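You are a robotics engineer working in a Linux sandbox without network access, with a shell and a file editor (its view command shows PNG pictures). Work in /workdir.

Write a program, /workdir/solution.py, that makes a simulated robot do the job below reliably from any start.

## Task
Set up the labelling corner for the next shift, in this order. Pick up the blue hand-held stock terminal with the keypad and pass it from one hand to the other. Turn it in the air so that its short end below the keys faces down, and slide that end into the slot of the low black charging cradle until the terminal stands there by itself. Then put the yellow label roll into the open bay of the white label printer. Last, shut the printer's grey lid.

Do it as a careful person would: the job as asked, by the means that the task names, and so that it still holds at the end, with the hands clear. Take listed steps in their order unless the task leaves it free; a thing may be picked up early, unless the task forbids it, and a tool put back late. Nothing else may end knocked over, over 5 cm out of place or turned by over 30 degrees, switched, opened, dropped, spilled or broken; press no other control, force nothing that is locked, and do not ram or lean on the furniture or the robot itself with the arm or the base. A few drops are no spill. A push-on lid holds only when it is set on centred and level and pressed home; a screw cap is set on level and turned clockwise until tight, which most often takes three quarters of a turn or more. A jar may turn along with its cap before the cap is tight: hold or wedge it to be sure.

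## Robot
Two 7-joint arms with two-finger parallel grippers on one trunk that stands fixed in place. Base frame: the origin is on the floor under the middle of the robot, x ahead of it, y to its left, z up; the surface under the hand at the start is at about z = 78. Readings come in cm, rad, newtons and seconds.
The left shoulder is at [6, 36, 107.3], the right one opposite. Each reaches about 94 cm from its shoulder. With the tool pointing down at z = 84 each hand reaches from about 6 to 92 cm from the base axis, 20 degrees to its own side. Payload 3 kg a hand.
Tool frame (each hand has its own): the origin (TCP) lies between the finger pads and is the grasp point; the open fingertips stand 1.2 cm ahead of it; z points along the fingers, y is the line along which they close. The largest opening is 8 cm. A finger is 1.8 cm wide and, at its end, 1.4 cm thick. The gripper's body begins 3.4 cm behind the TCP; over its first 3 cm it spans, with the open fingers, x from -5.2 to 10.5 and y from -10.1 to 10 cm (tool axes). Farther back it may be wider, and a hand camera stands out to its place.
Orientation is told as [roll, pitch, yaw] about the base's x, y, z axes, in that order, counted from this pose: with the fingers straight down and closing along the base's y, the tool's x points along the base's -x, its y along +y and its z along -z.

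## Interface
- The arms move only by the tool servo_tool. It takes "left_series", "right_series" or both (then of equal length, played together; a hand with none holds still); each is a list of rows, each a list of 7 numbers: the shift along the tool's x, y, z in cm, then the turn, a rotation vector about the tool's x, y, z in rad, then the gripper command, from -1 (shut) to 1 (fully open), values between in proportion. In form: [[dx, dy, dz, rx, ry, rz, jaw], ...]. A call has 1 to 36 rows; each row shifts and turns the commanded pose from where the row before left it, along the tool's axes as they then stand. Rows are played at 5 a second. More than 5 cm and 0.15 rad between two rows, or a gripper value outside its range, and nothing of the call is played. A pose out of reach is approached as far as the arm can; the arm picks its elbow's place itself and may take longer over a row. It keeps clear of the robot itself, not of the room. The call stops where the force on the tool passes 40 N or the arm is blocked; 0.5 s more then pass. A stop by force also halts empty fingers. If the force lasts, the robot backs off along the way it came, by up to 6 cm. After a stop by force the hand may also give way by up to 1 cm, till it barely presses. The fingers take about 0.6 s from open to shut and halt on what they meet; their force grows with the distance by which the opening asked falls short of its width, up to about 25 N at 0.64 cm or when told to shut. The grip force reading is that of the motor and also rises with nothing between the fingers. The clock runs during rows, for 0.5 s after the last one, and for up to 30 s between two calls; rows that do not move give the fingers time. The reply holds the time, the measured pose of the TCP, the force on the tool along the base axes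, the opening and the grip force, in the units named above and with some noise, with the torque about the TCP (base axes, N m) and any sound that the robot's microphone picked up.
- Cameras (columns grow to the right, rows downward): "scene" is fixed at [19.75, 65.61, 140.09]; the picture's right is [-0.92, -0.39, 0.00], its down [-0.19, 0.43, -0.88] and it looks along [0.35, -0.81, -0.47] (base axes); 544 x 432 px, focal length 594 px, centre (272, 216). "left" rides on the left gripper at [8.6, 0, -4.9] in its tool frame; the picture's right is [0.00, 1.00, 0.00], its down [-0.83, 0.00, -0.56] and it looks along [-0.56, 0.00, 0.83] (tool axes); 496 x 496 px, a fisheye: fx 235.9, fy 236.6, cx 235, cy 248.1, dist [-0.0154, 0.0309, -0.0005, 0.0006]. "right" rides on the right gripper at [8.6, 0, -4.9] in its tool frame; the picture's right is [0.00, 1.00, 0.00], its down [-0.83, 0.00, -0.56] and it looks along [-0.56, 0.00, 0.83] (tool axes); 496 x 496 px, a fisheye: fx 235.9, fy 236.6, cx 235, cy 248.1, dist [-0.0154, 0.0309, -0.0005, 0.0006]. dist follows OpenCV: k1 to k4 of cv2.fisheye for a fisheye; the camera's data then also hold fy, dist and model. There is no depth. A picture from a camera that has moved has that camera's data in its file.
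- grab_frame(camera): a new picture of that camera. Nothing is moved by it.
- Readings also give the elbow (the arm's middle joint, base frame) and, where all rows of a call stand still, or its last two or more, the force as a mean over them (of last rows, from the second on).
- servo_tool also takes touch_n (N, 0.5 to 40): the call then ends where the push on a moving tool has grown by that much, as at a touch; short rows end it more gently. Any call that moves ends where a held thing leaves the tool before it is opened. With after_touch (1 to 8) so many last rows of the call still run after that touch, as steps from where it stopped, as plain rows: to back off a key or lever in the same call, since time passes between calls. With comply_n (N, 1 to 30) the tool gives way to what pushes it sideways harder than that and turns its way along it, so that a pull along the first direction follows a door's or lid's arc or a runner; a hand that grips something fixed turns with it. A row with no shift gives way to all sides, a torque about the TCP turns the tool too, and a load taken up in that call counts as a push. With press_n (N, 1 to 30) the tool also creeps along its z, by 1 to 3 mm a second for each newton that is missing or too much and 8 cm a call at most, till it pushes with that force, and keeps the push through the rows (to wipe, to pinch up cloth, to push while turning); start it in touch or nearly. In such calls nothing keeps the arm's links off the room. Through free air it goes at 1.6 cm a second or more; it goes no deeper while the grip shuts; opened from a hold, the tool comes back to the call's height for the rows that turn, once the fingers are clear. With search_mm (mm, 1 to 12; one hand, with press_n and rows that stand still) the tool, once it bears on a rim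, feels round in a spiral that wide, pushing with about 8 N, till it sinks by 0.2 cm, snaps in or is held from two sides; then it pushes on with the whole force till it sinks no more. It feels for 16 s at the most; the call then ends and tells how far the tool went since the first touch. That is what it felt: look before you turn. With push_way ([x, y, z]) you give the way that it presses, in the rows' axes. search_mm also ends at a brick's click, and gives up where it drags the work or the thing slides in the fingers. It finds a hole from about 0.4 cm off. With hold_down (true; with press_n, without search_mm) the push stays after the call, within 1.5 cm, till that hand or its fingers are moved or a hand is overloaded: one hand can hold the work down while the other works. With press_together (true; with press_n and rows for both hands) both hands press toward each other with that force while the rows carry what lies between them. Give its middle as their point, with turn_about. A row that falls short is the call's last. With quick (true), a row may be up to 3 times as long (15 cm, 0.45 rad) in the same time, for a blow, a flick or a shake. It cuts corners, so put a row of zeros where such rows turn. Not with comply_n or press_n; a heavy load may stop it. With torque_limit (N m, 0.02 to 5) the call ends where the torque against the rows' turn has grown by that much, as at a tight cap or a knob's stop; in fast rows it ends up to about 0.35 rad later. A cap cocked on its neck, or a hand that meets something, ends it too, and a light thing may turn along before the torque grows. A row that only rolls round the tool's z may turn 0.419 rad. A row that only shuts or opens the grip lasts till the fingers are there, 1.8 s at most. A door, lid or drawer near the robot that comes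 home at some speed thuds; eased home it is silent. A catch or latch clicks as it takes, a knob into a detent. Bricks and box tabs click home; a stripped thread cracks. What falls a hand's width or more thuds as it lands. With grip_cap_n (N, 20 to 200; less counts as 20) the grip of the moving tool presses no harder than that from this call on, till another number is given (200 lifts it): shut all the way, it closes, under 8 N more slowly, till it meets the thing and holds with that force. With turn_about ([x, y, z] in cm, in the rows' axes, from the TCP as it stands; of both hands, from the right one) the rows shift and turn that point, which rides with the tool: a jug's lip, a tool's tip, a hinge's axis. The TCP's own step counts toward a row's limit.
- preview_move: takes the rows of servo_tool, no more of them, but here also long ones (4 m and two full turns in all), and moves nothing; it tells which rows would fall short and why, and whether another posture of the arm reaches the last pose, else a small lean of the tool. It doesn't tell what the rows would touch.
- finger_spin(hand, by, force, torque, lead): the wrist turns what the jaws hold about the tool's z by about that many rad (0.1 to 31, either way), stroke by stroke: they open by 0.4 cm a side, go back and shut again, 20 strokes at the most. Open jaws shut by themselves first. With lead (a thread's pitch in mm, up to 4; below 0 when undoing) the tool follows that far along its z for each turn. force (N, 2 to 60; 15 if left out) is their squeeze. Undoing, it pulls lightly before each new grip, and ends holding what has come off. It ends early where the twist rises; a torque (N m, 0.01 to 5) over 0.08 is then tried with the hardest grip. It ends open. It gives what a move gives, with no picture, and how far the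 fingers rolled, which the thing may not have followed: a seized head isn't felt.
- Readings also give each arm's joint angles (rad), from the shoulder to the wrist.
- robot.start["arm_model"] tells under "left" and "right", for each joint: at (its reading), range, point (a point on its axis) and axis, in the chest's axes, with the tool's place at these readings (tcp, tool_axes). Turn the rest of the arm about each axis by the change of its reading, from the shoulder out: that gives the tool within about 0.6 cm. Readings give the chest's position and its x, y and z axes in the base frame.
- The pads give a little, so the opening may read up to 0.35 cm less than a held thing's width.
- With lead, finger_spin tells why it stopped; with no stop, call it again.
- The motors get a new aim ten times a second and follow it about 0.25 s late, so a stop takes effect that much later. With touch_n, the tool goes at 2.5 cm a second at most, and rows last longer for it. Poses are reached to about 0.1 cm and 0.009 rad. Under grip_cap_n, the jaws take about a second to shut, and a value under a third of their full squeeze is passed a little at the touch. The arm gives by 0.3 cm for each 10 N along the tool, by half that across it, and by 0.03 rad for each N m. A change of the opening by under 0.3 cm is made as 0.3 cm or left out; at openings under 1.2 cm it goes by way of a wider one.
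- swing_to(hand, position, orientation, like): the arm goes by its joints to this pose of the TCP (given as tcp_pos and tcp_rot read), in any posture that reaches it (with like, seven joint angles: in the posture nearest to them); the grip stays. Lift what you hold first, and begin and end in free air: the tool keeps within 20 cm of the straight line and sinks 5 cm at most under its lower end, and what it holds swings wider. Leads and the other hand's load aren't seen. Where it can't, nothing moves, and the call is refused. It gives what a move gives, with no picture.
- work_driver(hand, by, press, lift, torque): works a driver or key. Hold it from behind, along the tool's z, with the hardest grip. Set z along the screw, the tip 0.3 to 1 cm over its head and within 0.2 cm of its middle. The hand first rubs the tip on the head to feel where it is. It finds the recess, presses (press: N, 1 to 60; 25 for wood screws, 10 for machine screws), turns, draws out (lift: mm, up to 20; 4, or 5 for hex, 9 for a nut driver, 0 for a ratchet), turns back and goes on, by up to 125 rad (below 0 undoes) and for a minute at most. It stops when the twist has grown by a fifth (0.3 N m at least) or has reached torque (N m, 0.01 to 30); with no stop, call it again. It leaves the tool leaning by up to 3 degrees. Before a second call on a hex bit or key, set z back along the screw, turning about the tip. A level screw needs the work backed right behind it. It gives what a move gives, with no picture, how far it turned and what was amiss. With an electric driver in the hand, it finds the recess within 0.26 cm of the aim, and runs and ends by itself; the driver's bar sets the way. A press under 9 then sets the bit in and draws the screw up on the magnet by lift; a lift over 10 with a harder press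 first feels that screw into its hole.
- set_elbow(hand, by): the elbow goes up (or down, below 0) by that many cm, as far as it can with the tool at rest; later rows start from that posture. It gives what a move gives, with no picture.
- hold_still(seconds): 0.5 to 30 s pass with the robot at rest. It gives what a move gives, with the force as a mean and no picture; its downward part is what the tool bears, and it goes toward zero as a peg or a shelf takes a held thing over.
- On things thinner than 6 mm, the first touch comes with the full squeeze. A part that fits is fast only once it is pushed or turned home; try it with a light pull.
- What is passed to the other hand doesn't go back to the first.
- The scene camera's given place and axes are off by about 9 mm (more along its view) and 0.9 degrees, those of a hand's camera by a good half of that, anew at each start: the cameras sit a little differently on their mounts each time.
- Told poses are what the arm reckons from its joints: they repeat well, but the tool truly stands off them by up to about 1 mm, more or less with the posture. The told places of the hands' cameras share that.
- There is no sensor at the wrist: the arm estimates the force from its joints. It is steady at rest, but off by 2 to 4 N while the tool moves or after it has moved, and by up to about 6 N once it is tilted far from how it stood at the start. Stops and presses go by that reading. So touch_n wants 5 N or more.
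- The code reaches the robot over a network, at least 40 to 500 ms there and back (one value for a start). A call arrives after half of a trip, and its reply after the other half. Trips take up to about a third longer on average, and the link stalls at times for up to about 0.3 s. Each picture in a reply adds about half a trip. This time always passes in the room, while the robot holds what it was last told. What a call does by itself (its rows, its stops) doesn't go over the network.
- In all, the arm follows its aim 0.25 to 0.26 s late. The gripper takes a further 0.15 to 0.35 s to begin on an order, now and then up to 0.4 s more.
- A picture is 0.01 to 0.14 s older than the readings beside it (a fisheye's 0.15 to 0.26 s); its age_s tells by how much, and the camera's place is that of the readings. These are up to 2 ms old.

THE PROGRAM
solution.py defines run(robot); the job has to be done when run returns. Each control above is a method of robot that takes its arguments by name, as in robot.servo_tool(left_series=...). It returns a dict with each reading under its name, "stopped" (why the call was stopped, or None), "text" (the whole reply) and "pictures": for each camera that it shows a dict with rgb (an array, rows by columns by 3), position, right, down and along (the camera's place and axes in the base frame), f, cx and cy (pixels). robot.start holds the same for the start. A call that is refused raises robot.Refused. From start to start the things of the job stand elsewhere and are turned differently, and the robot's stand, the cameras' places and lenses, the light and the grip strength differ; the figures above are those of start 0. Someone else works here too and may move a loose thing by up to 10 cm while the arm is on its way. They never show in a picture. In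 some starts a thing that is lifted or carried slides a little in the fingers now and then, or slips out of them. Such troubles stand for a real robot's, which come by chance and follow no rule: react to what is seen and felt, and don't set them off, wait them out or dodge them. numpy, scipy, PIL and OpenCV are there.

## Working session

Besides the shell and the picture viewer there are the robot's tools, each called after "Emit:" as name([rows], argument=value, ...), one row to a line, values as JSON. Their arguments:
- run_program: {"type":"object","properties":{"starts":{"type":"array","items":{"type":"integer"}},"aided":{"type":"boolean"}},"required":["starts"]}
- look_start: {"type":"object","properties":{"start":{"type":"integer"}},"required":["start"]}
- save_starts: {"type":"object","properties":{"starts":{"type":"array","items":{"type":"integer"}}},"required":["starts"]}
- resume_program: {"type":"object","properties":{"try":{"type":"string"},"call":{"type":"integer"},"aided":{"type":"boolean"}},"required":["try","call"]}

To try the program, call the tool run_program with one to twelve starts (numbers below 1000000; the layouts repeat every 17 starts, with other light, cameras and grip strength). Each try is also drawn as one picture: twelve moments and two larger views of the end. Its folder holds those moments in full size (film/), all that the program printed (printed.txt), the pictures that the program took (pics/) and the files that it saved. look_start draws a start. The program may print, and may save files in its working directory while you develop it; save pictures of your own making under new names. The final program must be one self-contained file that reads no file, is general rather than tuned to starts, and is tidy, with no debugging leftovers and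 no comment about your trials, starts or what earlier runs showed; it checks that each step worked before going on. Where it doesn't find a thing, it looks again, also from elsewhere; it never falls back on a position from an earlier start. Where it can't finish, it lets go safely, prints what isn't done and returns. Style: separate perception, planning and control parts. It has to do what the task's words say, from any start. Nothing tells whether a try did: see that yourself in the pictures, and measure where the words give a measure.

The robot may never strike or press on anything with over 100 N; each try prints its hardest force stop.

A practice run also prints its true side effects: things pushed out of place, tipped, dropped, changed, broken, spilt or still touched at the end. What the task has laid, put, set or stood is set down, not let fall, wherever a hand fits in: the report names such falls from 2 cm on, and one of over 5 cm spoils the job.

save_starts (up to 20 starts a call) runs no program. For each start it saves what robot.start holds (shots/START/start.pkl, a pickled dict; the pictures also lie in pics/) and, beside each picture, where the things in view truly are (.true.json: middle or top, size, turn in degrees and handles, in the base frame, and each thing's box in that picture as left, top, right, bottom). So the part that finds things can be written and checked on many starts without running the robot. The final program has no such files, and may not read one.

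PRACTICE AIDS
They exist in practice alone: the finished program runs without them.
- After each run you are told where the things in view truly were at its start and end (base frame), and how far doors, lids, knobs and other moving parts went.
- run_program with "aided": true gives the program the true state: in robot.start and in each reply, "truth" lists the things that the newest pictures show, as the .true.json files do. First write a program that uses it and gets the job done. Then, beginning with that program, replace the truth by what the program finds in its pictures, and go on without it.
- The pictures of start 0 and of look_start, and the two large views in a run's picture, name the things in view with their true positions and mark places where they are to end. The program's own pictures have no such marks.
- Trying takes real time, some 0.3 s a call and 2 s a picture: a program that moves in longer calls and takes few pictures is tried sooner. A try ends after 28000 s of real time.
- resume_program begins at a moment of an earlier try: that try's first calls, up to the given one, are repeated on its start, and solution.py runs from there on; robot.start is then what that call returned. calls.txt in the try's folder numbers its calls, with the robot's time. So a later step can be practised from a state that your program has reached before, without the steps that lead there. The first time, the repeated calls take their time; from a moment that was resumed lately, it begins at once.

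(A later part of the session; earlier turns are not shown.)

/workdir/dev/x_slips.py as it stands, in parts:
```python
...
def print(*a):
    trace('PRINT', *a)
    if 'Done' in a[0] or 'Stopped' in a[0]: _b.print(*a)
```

```bash
cd /workdir && cat src/a_head.py src/b_shapes.py
```

```text
"""Sets up the labelling corner: docks the stock terminal, loads the label roll, shuts the lid.

The file has four parts: geometry, perception (what is where), planning (where the hands
should go) and control (moving, feeling and checking). Lengths are in cm, angles in rad.
"""
from collections import namedtuple
from contextlib import suppress
from copy import copy
from itertools import chain, product

import cv2
import numpy as np
from scipy import ndimage
from scipy.linalg import block_diag
from scipy.spatial.transform import Rotation

HANDS = ("left", "right")
COUNTER_Z = 78.0

# Terminal frame: x towards the screen end, y across, z out of the keypad, origin in the middle.
TERMINAL_HALF = np.array([7.75, 3.5, 1.2])
KEYPAD = (-5.3, 2.9)
# Roll frame: z along the core, origin in the middle.
ROLL_RADIUS = 3.1
ROLL_HALF = 3.1
# Cradle frame: origin on the counter under the slot, x towards the tall back wall.
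SLOT_FLOOR = 1.8
SLOT_MOUTH = 5.3
CRADLE_TOP = 7.7
# Printer frame: origin on the counter under the bay, x towards the hinge.
BAY_HALF = 4.85
BAY_FLOOR = 1.4
BAY_RIM = 9.0
TRAY_TOP = 3.5
HINGE = np.array([5.55, 0.0, 9.4])
LID_LENGTH = 11.6
LID_OPEN = np.radians(100)
# Tool frame.
FINGERTIP = 1.25
FULL_OPENING = 8.0
# The arms: the wrist lies behind the tool and beside its axis, within a span from the shoulder.
SHOULDERS = {"left": np.array([6.0, 36.0, 107.3]), "right": np.array([6.0, -36.0, 107.3])}
WRIST_BEHIND, WRIST_BESIDE = 20.7, 8.8
ARM_FOLDED, ARM_STRETCHED = 18.3, 71.9


# ======================================================================================
# Geometry
# ======================================================================================

X, Y, Z = np.eye(3)
TOOL_DOWN = np.diag([-1.0, 1.0, -1.0])


def unit(v):
    return v / np.maximum(np.linalg.norm(v, axis=-1, keepdims=True), 1e-9)


def dot(a, b):
    return (a * b).sum(-1)


def turn(rotvec):
    return Rotation.from_rotvec(rotvec).as_matrix()


def rotvec_of(matrix):
    return Rotation.from_matrix(matrix).as_rotvec()


def tipping(start, end):
    """The smallest turn that brings one direction onto another."""
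    return turn(unit(np.cross(start, end)) * np.arccos(np.clip(start @ end, -1.0, 1.0)))


def heading(direction):
    return float(np.arctan2(direction[1], direction[0]))


def wrapped(angle, lowest=-np.pi):
    return (angle - lowest) % (2 * np.pi) + lowest


def tool_axes(yaw=0.0, pitch=0.0, roll=0.0):
    """The tool's axes for an orientation as the robot tells it."""
    return Rotation.from_euler("xyz", [roll, pitch, yaw]).as_matrix() @ TOOL_DOWN


class Pose:
    """A place p and axes R (as columns). `a @ b` chains poses, `a @ points` maps points."""

    def __init__(self, p=(0.0, 0.0, 0.0), R=None):
        self.p = np.array(p, float)
        self.R = np.eye(3) if R is None else np.array(R, float)

    def __matmul__(self, other):
        if isinstance(other, Pose):
            return Pose(self.p + self.R @ other.p, self.R @ other.R)
        return np.asarray(other, float) @ self.R.T + self.p

    def inverse(self):
        return Pose(-self.R.T @ self.p, self.R.T)

    def shifted(self, step):
        return Pose(self.p + step, self.R)

    def at_height(self, z):
        return Pose([self.p[0], self.p[1], z], self.R)

    def nudged(self, twist):
        """Moved by a shift and a rotation vector, both in the pose's own axes."""
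        return self @ Pose(twist[:3], turn(twist[3:]))

    def twist_to(self, other):
        relative = self.inverse() @ other
        return np.r_[relative.p, rotvec_of(relative.R)]

    def flipped(self, axis):
        """Turned half round one of its own axes."""
        return self @ Pose(R=turn(np.pi * axis))

    def near(self, other, shift, angle):
        twist = self.twist_to(other)
        return np.linalg.norm(twist[:3]) <= shift and np.linalg.norm(twist[3:]) <= angle

    @property
    def yaw(self):
        return heading(self.R[:, 0])


# ======================================================================================
# Perception: the shapes of the things
# ======================================================================================

GREY, BLUE, YELLOW = range(3)
CORNER, MARK, BARREL = range(3)
Solid = namedtuple("Solid", "pose half")


class Shape:
    """Sample points on a thing's edges, and boxes that stand for its bulk.

    Each sample lies between two faces with the normals a and b. `outline` is the sign with
    which `channel` changes when leaving the thing (0: either); `crease` is the sign with which
    the brightness changes from face a to face b (0: no edge is expected there). For a mark on a
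    flat face, a is the face's normal and b points out of the mark.
    """

    FIELDS = ("point", "tangent", "a", "b", "radius", "kind", "channel", "outline", "crease")

    def __init__(self, name):
        self.name, self.solids = name, []
        self._samples = []

    def finished(self):
        for name, column in zip(self.FIELDS, zip(*self._samples)):
            setattr(self, name, np.array(column))
        return self

    def line(self, start, end, a, b, kind=MARK, radius=0.0, channel=GREY, outline=1, crease=0, gap=0.6):
        start, end = np.array(start, float), np.array(end, float)
        count = max(1, round(np.linalg.norm(end - start) / gap))
        for part in (np.arange(count) + 0.5) / count:
            self._samples.append((start + part * (end - start), unit(end - start), a, b,
                                  radius, kind, channel, outline, crease))

    def ring(self, centre, size, a, count, kind=MARK, channel=GREY, outline=1, crease=0):
        """A circle in a plane across z."""
        for angle in np.linspace(0, 2 * np.pi, count, endpoint=False):
            out = np.array([np.cos(angle), np.sin(angle), 0.0])
            self._samples.append((centre + size * out, np.cross(Z, out), a, out,
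                                  0.0, kind, channel, outline, crease))

    def patch(self, x0, x1, y0, y1, z, channel=GREY, outline=1):
        """A rectangular mark on a face that looks along z."""
        for start, end, out in (((x0, y0), (x0, y1), -X), ((x1, y0), (x1, y1), X),
                                ((x0, y0), (x1, y0), -Y), ((x0, y1), (x1, y1), Y)):
            self.line((*start, z), (*end, z), Z, out, channel=channel, outline=outline)

    def bulk(self, low, high):
        low, high = np.array(low, float), np.array(high, float)
        self.solids.append(Solid(Pose((low + high) / 2), (high - low) / 2))

    def box(self, low, high, radius=0.0, channel=GREY, outline=1, crease=0, bottom=True):
        """A box with rounded edges; `crease` holds for the edges round its top."""
        self.bulk(low, high)
        centre, inner = self.solids[-1].pose.p, self.solids[-1].half - radius
        for first, second, along in ((Z, X, Y), (Z, Y, X), (X, Y, Z)):
            for a in (first, -first):
                if a[2] < 0 and not bottom:
                    continue
                for b in (second, -second):
                    middle = centre + inner * (a + b)
                    self.line(middle - inner * along, middle + inner * along, a, b, CORNER, radius,
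                              channel, outline, crease if a[2] > 0 else 0)


def terminal_shape():
    shape = Shape("terminal")
    shape.box(-TERMINAL_HALF, TERMINAL_HALF, 0.75, BLUE, -1)
    shape.patch(2.15, 6.7, -2.78, 2.78, 1.22, BLUE, 1)
    for x in (0.85, -0.65, -2.15, -3.65):
        for y in (-1.8, 0.0, 1.8):
            shape.ring(np.array([x, y, 1.25]), 0.56, Z, 4, channel=BLUE)
    return shape.finished()


def roll_shape():
    shape = Shape("label roll")
    for x, y in ((2.86, 1.18), (2.2, 2.2), (1.18, 2.86)):
        shape.bulk([-x, -y, -ROLL_HALF], [x, y, ROLL_HALF])
    for end in (Z, -Z):
        shape.line(-0.9 * ROLL_HALF * end, 0.9 * ROLL_HALF * end, X, X, BARREL, ROLL_RADIUS, YELLOW, -1)
        shape.ring(ROLL_HALF * end, ROLL_RADIUS, end, 28, CORNER, YELLOW, -1, 1)
        shape.ring(ROLL_HALF * end, 1.2, end, 14)
    return shape.finished()


def cradle_shape():
    shape = Shape("cradle")
    look = dict(radius=0.3, crease=-1, bottom=False)
    shape.box([-5.0, -5.2, 0.0], [5.0, 5.2, SLOT_FLOOR], **look)
    shape.box([1.45, -4.9, 1.5], [3.15, 4.9, CRADLE_TOP], **look)
    shape.box([-2.7, -4.9, 1.5], [-1.45, 4.9, 4.7], **look)
    shape.box([-1.45, 3.8, 1.5], [1.45, 4.9, SLOT_MOUTH], **look)
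    shape.box([-1.45, -4.9, 1.5], [1.45, -3.8, SLOT_MOUTH], **look)
    return shape.finished()


def printer_shape():
    shape = Shape("printer")
    shape.bulk([-11.25, -6.0, 0.0], [-4.85, 6.0, BAY_RIM])
    shape.bulk([4.85, -6.0, 0.0], [5.75, 6.0, BAY_RIM])
    shape.box([-16.25, -4.0, 3.3], [-11.25, 4.0, TRAY_TOP])
    shape.patch(-4.85, 4.85, -4.9, 4.9, BAY_FLOOR)
    for side in (-1, 1):
        shape.bulk([-4.85, min(4.9 * side, 6 * side), 0.0], [4.85, max(4.9 * side, 6 * side), BAY_RIM])
        shape.ring(np.array([-9.5, 4.0 * side, BAY_RIM + 0.03]), 0.85, Z, 12)
        shape.line([-4.5, 4.9 * side, BAY_RIM], [4.5, 4.9 * side, BAY_RIM], Z, -side * Y, outline=-1)
        shape.line([-10.5, 5.9 * side, BAY_RIM], [4.5, 5.9 * side, BAY_RIM], Z, side * Y, outline=-1)
        shape.line([-5.0, 2.0 * side, BAY_RIM], [-5.0, 4.5 * side, BAY_RIM], Z, X, outline=-1)
        shape.line([-10.5, 6.0 * side, BAY_FLOOR], [5.0, 6.0 * side, BAY_FLOOR], side * Y, Z)
    return shape.finished()


def lid_shape():
    """Lid frame: origin on the hinge, axes as the printer's when the lid is shut."""
    shape = Shape("lid")
    shape.box([-LID_LENGTH, -5.9, -0.25], [-0.8, 5.9, 0.25], 0.2, outline=0)
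    return shape.finished()


def gripper_shape(opening):
    """What a hand's camera sees of its own fingers and palm."""
    shape = Shape("gripper")
    shape.line([2.2, -6.0, -3.64], [2.2, 6.0, -3.64], -Z, -X, outline=0)
    shape.bulk([-3.2, -10.2, -13.0], [2.2, 10.2, -3.7])
    for side in (-1, 1):
        def at(x, out, z):
            return x, side * (opening / 2 + out), z
        out = side * Y
        shape.line(at(0.88, 0.92, -0.5), at(0.88, 0.92, 0.7), X, out, gap=0.15)
        shape.line(at(0.7, 0.8, -0.7), at(-0.7, 0.8, -0.7), -Z, out, gap=0.15)
        shape.line(at(0.88, 0.2, 0.87), at(0.88, 0.75, 0.87), X, Z, outline=0, gap=0.15)
        shape.line(at(0.88, 0.95, 0.87), at(0.88, 1.25, 0.87), X, Z, outline=0, gap=0.15)
        shape.line(at(0.88, 1.39, -0.5), at(0.88, 1.39, 0.7), X, out, outline=0, gap=0.2)
        shape.line(at(0.9, 1.6, -0.9), at(1.0, 2.55, -2.15), X, out, outline=0, gap=0.2)
        shape.line(at(1.03, 2.58, -2.45), at(1.03, 2.58, -3.1), X, out, outline=0, gap=0.2)
        for low, high in ((at(-0.9, 0.0, -0.9), at(0.9, 1.4, 0.9)), (at(-1.0, 0.6, -3.7), at(1.0, 2.6, -0.9))):
            shape.bulk(np.minimum(low, high), np.maximum(low, high))
    return shape.finished()


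TERMINAL, ROLL, CRADLE, PRINTER, LID = terminal_shape(), roll_shape(), cradle_shape(), printer_shape(), lid_shape()
THINGS = (PRINTER, CRADLE, TERMINAL, ROLL)
# The docked terminal in the cradle's frame: with its keys to the front, or else to the back.
SEATS = [Pose((SLOT_FLOOR + TERMINAL_HALF[0]) * Z, np.column_stack([Z, side * Y, -side * X])) for side in (1, -1)]


def lid_pose(printer, angle):
    return printer @ Pose(HINGE, turn(angle * Y))


def placed(shape, pose):
    return [Solid(pose @ solid.pose, solid.half) for solid in shape.solids]


def ray_hits(solids, origin, rays, near, far, margin):
    """Which rays meet one of the boxes, grown by `margin`, between the distances near and far."""
    hit = np.zeros(len(rays), bool)
    for solid in solids:
        start = (origin - solid.pose.p) @ solid.pose.R
        way = rays @ solid.pose.R
        way = np.where(np.abs(way) < 1e-9, 1e-9, way)
        half = np.maximum(solid.half + margin, 0.02)
        first, second = (-half - start) / way, (half - start) / way
        enter = np.maximum(np.minimum(first, second).max(1), near)
        hit |= enter < np.minimum(np.maximum(first, second).min(1), far)
    return hit
```

```bash
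cd /workdir && cat /tmp/slips.py; ls; ls runs 2>/dev/null | tail -30
```

```text
import glob,re,sys
for f in sorted(glob.glob('/workdir/runs/*/trace.txt')):
    run=f.split('/')[-2]
    if not re.match(sys.argv[1],run): continue
    L=open(f).read().split('\n')
    for i,l in enumerate(L):
        m=re.search(r'PRINT Setback: the (terminal|label roll) slipped out of the (\w+)',l)
        if not m: continue
        nm='stock terminal' if m[1]=='terminal' else 'label roll'
        plays=[x for x in L[:i] if ' play ' in x]
        p=plays[-1]; q=[x for x in plays[:-1] if ' play '+m[2] in x][-1]
        g=re.search(r'play (\w+) (\d+) <([^|]*)\|([^>]*)>.*?err \[([^\]]*)\]',p); row=re.search(r'row (\d+)',p)
        g0=re.search(r'<([^|]*)\|',q)[1]
        at=[round(float(a)+float(b),1) for a,b in zip(g[3].split(),g[5].split())]
        after=[x for x in L[i:] if 'TRUE '+nm in x][3:4]
        print(run,l.split()[0],m[1][:5],m[2],'|',g[1],'from',g0,'at',at,g[4],f"row {row[1] if row else '-'}/{g[2]}",'->',after[0].split(nm)[1] if after else '')
build.sh
dev
pics
runs
shots
solution.py
src
start0
summ.py
018_start40
019_start41
019_start45
019_start48
019_start56
020_start58
020_start62
020_start65
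020_start73
021_start62
022_start51
023_start70
023_start71
023_start74
023_start75
023_start76
023_start77
023_start79
023_start81
023_start83
023_start90
024_start79
025_start107
025_start87
025_start88
025_start91
025_start92
025_start94
025_start96
025_start98
```

```bash
cd /workdir && cat > /tmp/unused.py <<'E'
import ast,re,sys,collections
src=open('/workdir/solution.py').read(); t=ast.parse(src)
loads=collections.Counter()
for n in ast.walk(t):
    if isinstance(n,ast.Name) and isinstance(n.ctx,ast.Load): loads[n.id]+=1
    if isinstance(n,ast.Attribute) and isinstance(n.ctx,ast.Load): loads[n.attr]+=1
defs=[]
for n in ast.walk(t):
    if isinstance(n,(ast.FunctionDef,ast.ClassDef)): defs.append(n.name)
    if isinstance(n,(ast.Import,ast.ImportFrom)): defs+= [(a.asname or a.name) for a in n.names]
    if isinstance(n,ast.Attribute) and isinstance(n.ctx,ast.Store): defs.append(n.attr)
for n in t.body:
    if isinstance(n,ast.Assign):
        for x in ast.walk(n):
            if isinstance(x,ast.Name) and isinstance(x.ctx,ast.Store): defs.append(x.id)
print('unused globals/attrs:',sorted({d for d in defs if not loads[d] and not d.startswith('__')}))
for f in ast.walk(t):
    if isinstance(f,ast.FunctionDef):
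        st={x.id for x in ast.walk(f) if isinstance(x,ast.Name) and isinstance(x.ctx,ast.Store)}|{a.arg for a in f.args.args}
        ld={x.id for x in ast.walk(f) if isinstance(x,ast.Name) and isinstance(x.ctx,ast.Load)}
        u=[s for s in st-ld if s not in('_','self')]
        if u: print(f.name,u)
E
python /tmp/unused.py; grep -n "open(\|import os\|pickle\|\.save\|imwrite\|print(" solution.py
```

```text
unused globals/attrs: ['run']
likely_poses ['score']
1173:def way_into_the_open(world, rest):
1517:        print(f"The {shape.name} isn't where it was; planning anew.")
1532:                print(f"The {hand.side} hand met something on its way to the {shape.name}.")
1552:            print(f"The {hand.side} hand got no proper hold of the {shape.name}.")
1586:            shift = way_into_the_open(self.world, rest)
1609:                print("This grip on the terminal won't do; laying it down to take it anew.")
1711:            print("The terminal didn't go down into the slot; lining it up again.")
1837:                print(f"Setback: {setback}; trying again.")
1882:        print("Done: the terminal stands in its cradle, the roll is in the printer and the lid is shut.")
1884:        print(f"Stopped because {impasse}. Not done: {', '.join(name for name, _ in steps)}.")
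```

```bash
cd /workdir && cat src/e_world.py
```

```text
# ======================================================================================
# Perception: what is known of the counter
# ======================================================================================

ROOM_ORIGIN = np.array([10.0, -55.0, COUNTER_Z])
ROOM_CELLS = (86, 95, 34)
TALLEST_CLUTTER = 22


class World:
    """The poses of the job's things that stand free, and the room that other things leave."""

    def __init__(self):
        self.poses, self.last_places = {}, {}
        self.lid_angle = LID_OPEN
        self.room = np.full(ROOM_CELLS, 99.0)

    def lose(self, shape):
        """The thing no longer stands where it did."""
        self.last_places[shape] = self.poses.pop(shape).p

    def supposing(self, shape, pose):
        """The world as it would be with the thing at this pose."""
        world = copy(self)
        world.poses = {**self.poses, shape: pose}
        return world

    def bodies(self, without=()):
        """The solids of every known thing, by thing."""
        poses = dict(self.poses)
        if PRINTER in poses:
            poses[LID] = lid_pose(poses[PRINTER], self.lid_angle)
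        return [placed(shape, pose) for shape, pose in poses.items() if shape not in without]

    def solids(self, without=()):
        return [solid for body in self.bodies(without) for solid in body]

    def guess(self, shape, pose, views, hiders=()):
        return Guess(shape, pose, views, Z, ON_COUNTER, self.solids([shape]) + list(hiders))

    def in_sight(self, shape, view):
        edges = visible_edges(shape, self.poses[shape], view, self.solids([shape]))
        return len(edges.index) > FEWEST_EDGES

    def region(self, guess=None):
        """The cells of the map that are free of clutter, and not too far from an earlier guess."""
        cells = plane(1.0)
        near = np.linalg.norm((cells - guess.pose.p)[..., :2], axis=-1) < FARTHEST_MOVE if guess else True
        return near & (self.room_at(cells) > -2.0)

    def refit(self, shape, views, hiders=()):
        return reconsidered(self.guess(shape, self.poses[shape], views, hiders).fitted())

    def accept(self, guess, least):
        """Takes the guess for true if it has at least this part of the support that is beyond doubt."""
        support = guess.support()
        trace("accept?", guess.shape.name, len(guess.views), support, guess.pose)
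        if support > least * SURE[guess.shape]:
            self.poses[guess.shape] = guess.pose
        return support > least * SURE[guess.shape]

    def find(self, shape, views):
        """Looks for a known thing at and near its last place, and for any other everywhere."""
        stayed = self.refit(shape, views) if shape in self.poses else None
        if stayed and self.accept(stayed, 1.0):
            return True
        for level in (0.0, TRAY_TOP, BAY_RIM) if shape in (TERMINAL, ROLL) else (0.0,):
            guess = search(shape, views, self.solids([shape]), self.region(stayed), level)
            if guess and (level == 0.0 or self.over_printer(guess.pose.p)):
                if not stayed or guess.support() > stayed.support() + 0.12:
                    return self.accept(guess, LIKELY)
        return bool(stayed) and self.accept(stayed, LIKELY)

    def review(self, shape, view):
        """Takes note if a thing that shows in passing has been moved."""
        before = self.poses.get(shape)
        if before and self.in_sight(shape, view) and self.find(shape, [view]):
            if np.linalg.norm(self.poses[shape].p - before.p) < 2.5:
                self.poses[shape] = before

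    def near_cradle(self, shape):
        """Whether the thing was at the cradle when it was last seen or held."""
        place = self.poses[shape].p if shape in self.poses else self.last_places[shape]
        return np.linalg.norm((place - self.poses[CRADLE].p)[:2]) < 12.0

    def over_printer(self, point):
        if PRINTER not in self.poses:
            return False
        x, y, _ = self.poses[PRINTER].inverse() @ point
        return -17 < x < 6 and abs(y) < 6.5

    def calibrate(self, views):
        """Fits the cameras' mounts and the known things together."""
        if self.poses:
            guesses = [self.guess(shape, pose, views) for shape, pose in self.poses.items()]
            fit(guesses, (0.8, 0.5, 0.3, 0.3, 0.2), list(dict.fromkeys(view.mount for view in views)))
            self.poses = {guess.shape: guess.pose for guess in guesses}
            trace("calibrated", *[(guess.shape.name, guess.support(), guess.pose) for guess in guesses])

    def take_stock(self, views):
        """Calibrates on the things that show plainly, then looks for all of them; gives those not found."""
        for shape in THINGS:
            guess = search(shape, views, self.solids([shape]), self.region(), flat_only=True)
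            if guess:
                self.poses[shape] = guess.pose
        self.calibrate(views)
        missing = [shape for shape in THINGS if not self.find(shape, views)]
        self.poses = {shape: pose for shape, pose in self.poses.items() if shape not in missing}
        self.calibrate(views)
        return missing

    def map_clutter(self, views):
        """Whatever keeps the bare counter out of sight, and isn't known, counts as an obstacle."""
        cells = ROOM_ORIGIN + np.moveaxis(np.indices(ROOM_CELLS[:2] + (TALLEST_CLUTTER,)), 0, -1)
        free, looked_at = np.zeros(cells.shape[:3], bool), np.zeros(cells.shape[:2], bool)
        for view in views:
            bare, shown = (part.reshape(free.shape) for part in view.at(cells.reshape(len(cells), -1, 3), view.bare))
            free |= shown & (bare > 0.5)
            sight = cells[:, :, 0].reshape(-1, 3) - view.pose.p
            behind_known = ray_hits(self.solids(), view.pose.p, sight, 0.0, 1.0, 1.5).reshape(looked_at.shape)
            looked_at |= shown[..., 0] & ~behind_known
        past_front_edge = np.cumsum(free[..., 0], axis=0) > 0
        heights = np.cumprod(~free, axis=2).sum(2) * ndimage.binary_opening(
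            looked_at & past_front_edge & ~free[..., 0], np.ones((2, 2)))
        taken = np.arange(ROOM_CELLS[2]) < heights[..., None]
        if taken.any():
            self.room = ndimage.distance_transform_edt(~taken) - ndimage.distance_transform_edt(taken) - 0.5
        trace("clutter", heights)

    def room_at(self, points):
        return ndimage.map_coordinates(self.room, np.moveaxis(points - ROOM_ORIGIN, -1, 0), order=1, mode="nearest")

    def gaps(self, points, without=()):
        """How near the points come to the clutter and to each known thing."""
        gaps = [self.room_at(points).min()]
        for body in self.bodies(without):
            beyond = np.array([np.abs(solid.pose.inverse() @ points) - solid.half for solid in body])
            gaps.append((np.linalg.norm(beyond.clip(0), axis=-1) + beyond.max(-1).clip(None, 0)).min())
        return np.array(gaps)

    def has_room(self, points, without=()):
        """Whether the points touch neither the counter nor a known thing."""
        return points[:, 2].min() > COUNTER_Z + 0.05 and (self.gaps(points, without)[1:] > 0.1).all()

    def plainness_of_foot(self, terminal, eye):
        """How squarely the terminal's foot would face a camera at `eye`; -1 where it is hidden."""
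        sight = terminal @ (-TERMINAL_HALF[0] * X) - eye
        hidden = ray_hits(self.solids([TERMINAL]), eye, sight[None], 0.0, 1.0, 0.3)[0]
        return -1.0 if hidden else unit(sight) @ terminal.R[:, 0]

    def settle_ends(self, view):
        """The view shows one end of the terminal: it is the foot if it has the contacts, else the other is."""
        pose = self.poses[TERMINAL]
        near = pose if (pose.p - view.pose.p) @ pose.R[:, 0] > 0 else pose.flipped(Z)
        contrast, best = max(((brass_at_foot(way, view), way) for way in (near, near.flipped(X))),
                             key=lambda pair: pair[0])
        self.poses[TERMINAL] = best if contrast > 0.3 else near.flipped(Z)

    def terminal_is_docked(self, views):
        cradle = self.poses[CRADLE]
        for seat in SEATS:
            guess = Guess(TERMINAL, cradle @ seat, views, Z, SEATED, self.solids([TERMINAL])).fitted()
            trace("docked?", guess.support(), (cradle @ seat).twist_to(guess.pose))
            if guess.support() > 0.8 * SURE[TERMINAL] and guess.pose.near(cradle @ seat, 1.0, 0.15):
                self.poses[TERMINAL] = guess.pose
                return True
        return False

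    def roll_is_in_bay(self, views):
        printer = self.poses[PRINTER]
        starts = [Pose([x, y, BAY_FLOOR], turn(yaw * Z)) @ rest.pose for rest in RESTS[ROLL]
                  for yaw in rest.yaws[::4] for x, y in ((0, 0), (1, 1), (1, -1), (-1, 1), (-1, -1))]
        for start in starts:
            guess = self.guess(ROLL, printer @ start, views).fitted()
            inside = np.abs(printer.inverse() @ guess.pose.p)[:2].max() < 2.2
            trace("in bay?", guess.support(), printer.inverse() @ guess.pose)
            if inside and guess.support() > 0.8 * SURE[ROLL]:
                self.poses[ROLL] = guess.pose
                return True
        return False

    def lid_looks_shut(self, views):
        printer = self.poses[PRINTER]
        shut, raised = (Guess(LID, lid_pose(printer, angle), views, Z, SEATED, placed(PRINTER, printer))
                        .fitted((0.4, 0.3)).support() for angle in (0.0, LID_OPEN))
        trace("lid", shut, raised)
        return shut > raised
```

```bash
cd /workdir && grep -n "def likely_poses" -A32 src/d_find.py
```

```text
90:def likely_poses(rest, maps, level, region):
91-    """The poses at which the paint maps look most like this rest, each with its score."""
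92-    scores = np.repeat(region[None], len(rest.yaws), 0).astype(np.float32)
93-    for score, yaw in zip(scores, rest.yaws):
94-        for swatch in rest.swatches:
95-            cells = np.round(swatch.spots @ turn(yaw * Z)[:2, :2].T / CELL).astype(int)
96-            middle = np.abs(cells).max()
97-            kernel = np.zeros((2 * middle + 1,) * 2, np.float32)
98-            np.add.at(kernel, tuple((cells + middle).T), 1 / len(cells))
99-            share = cv2.filter2D(maps[swatch.height][..., swatch.paint], -1, kernel, borderType=cv2.BORDER_CONSTANT)
100-            score *= ramp(share if swatch.present else 1 - share, 0.2, 0.95)
101-    peaks = np.argwhere((scores == ndimage.maximum_filter(scores, 7, mode="wrap")) & (scores > 0.02))
102-    peaks = peaks[np.argsort(-scores[tuple(peaks.T)])[:6]]
103-    return [(scores[k, i, j], Pose([MAP_X[i], MAP_Y[j], COUNTER_Z + level], turn(rest.yaws[k] * Z)) @ rest.pose)
104-            for k, i, j in peaks]
105-
106-
107-def flattened(shape, pose):
108-    """The nearest pose in which a loose thing lies flat on the counter."""
109-    if shape is ROLL and abs(pose.R[2, 2]) < 0.7:
110-        up, height = unit(Z - pose.R[2, 2] * pose.R[:, 2]), ROLL_RADIUS
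111-    else:
112-        axis = np.abs(pose.R[2]).argmax()
113-        up, height = pose.R[:, axis] * np.sign(pose.R[2, axis]), TERMINAL_HALF[axis] if shape is TERMINAL else ROLL_HALF
114-    return Pose(pose.p, tipping(up, Z) @ pose.R).at_height(COUNTER_Z + height)
115-
116-
117-def reconsidered(guess):
118-    """Checks whether a loose thing lies flat or propped up, and which way round the terminal's keys have it."""
119-    if guess.shape not in (TERMINAL, ROLL):
120-        return guess
121-    fitted, guess = guess, guess.rival(flattened(guess.shape, guess.pose), ON_COUNTER).fitted((0.8, 0.5, 0.3, 0.3))
122-    if guess.support() < 0.85:
```

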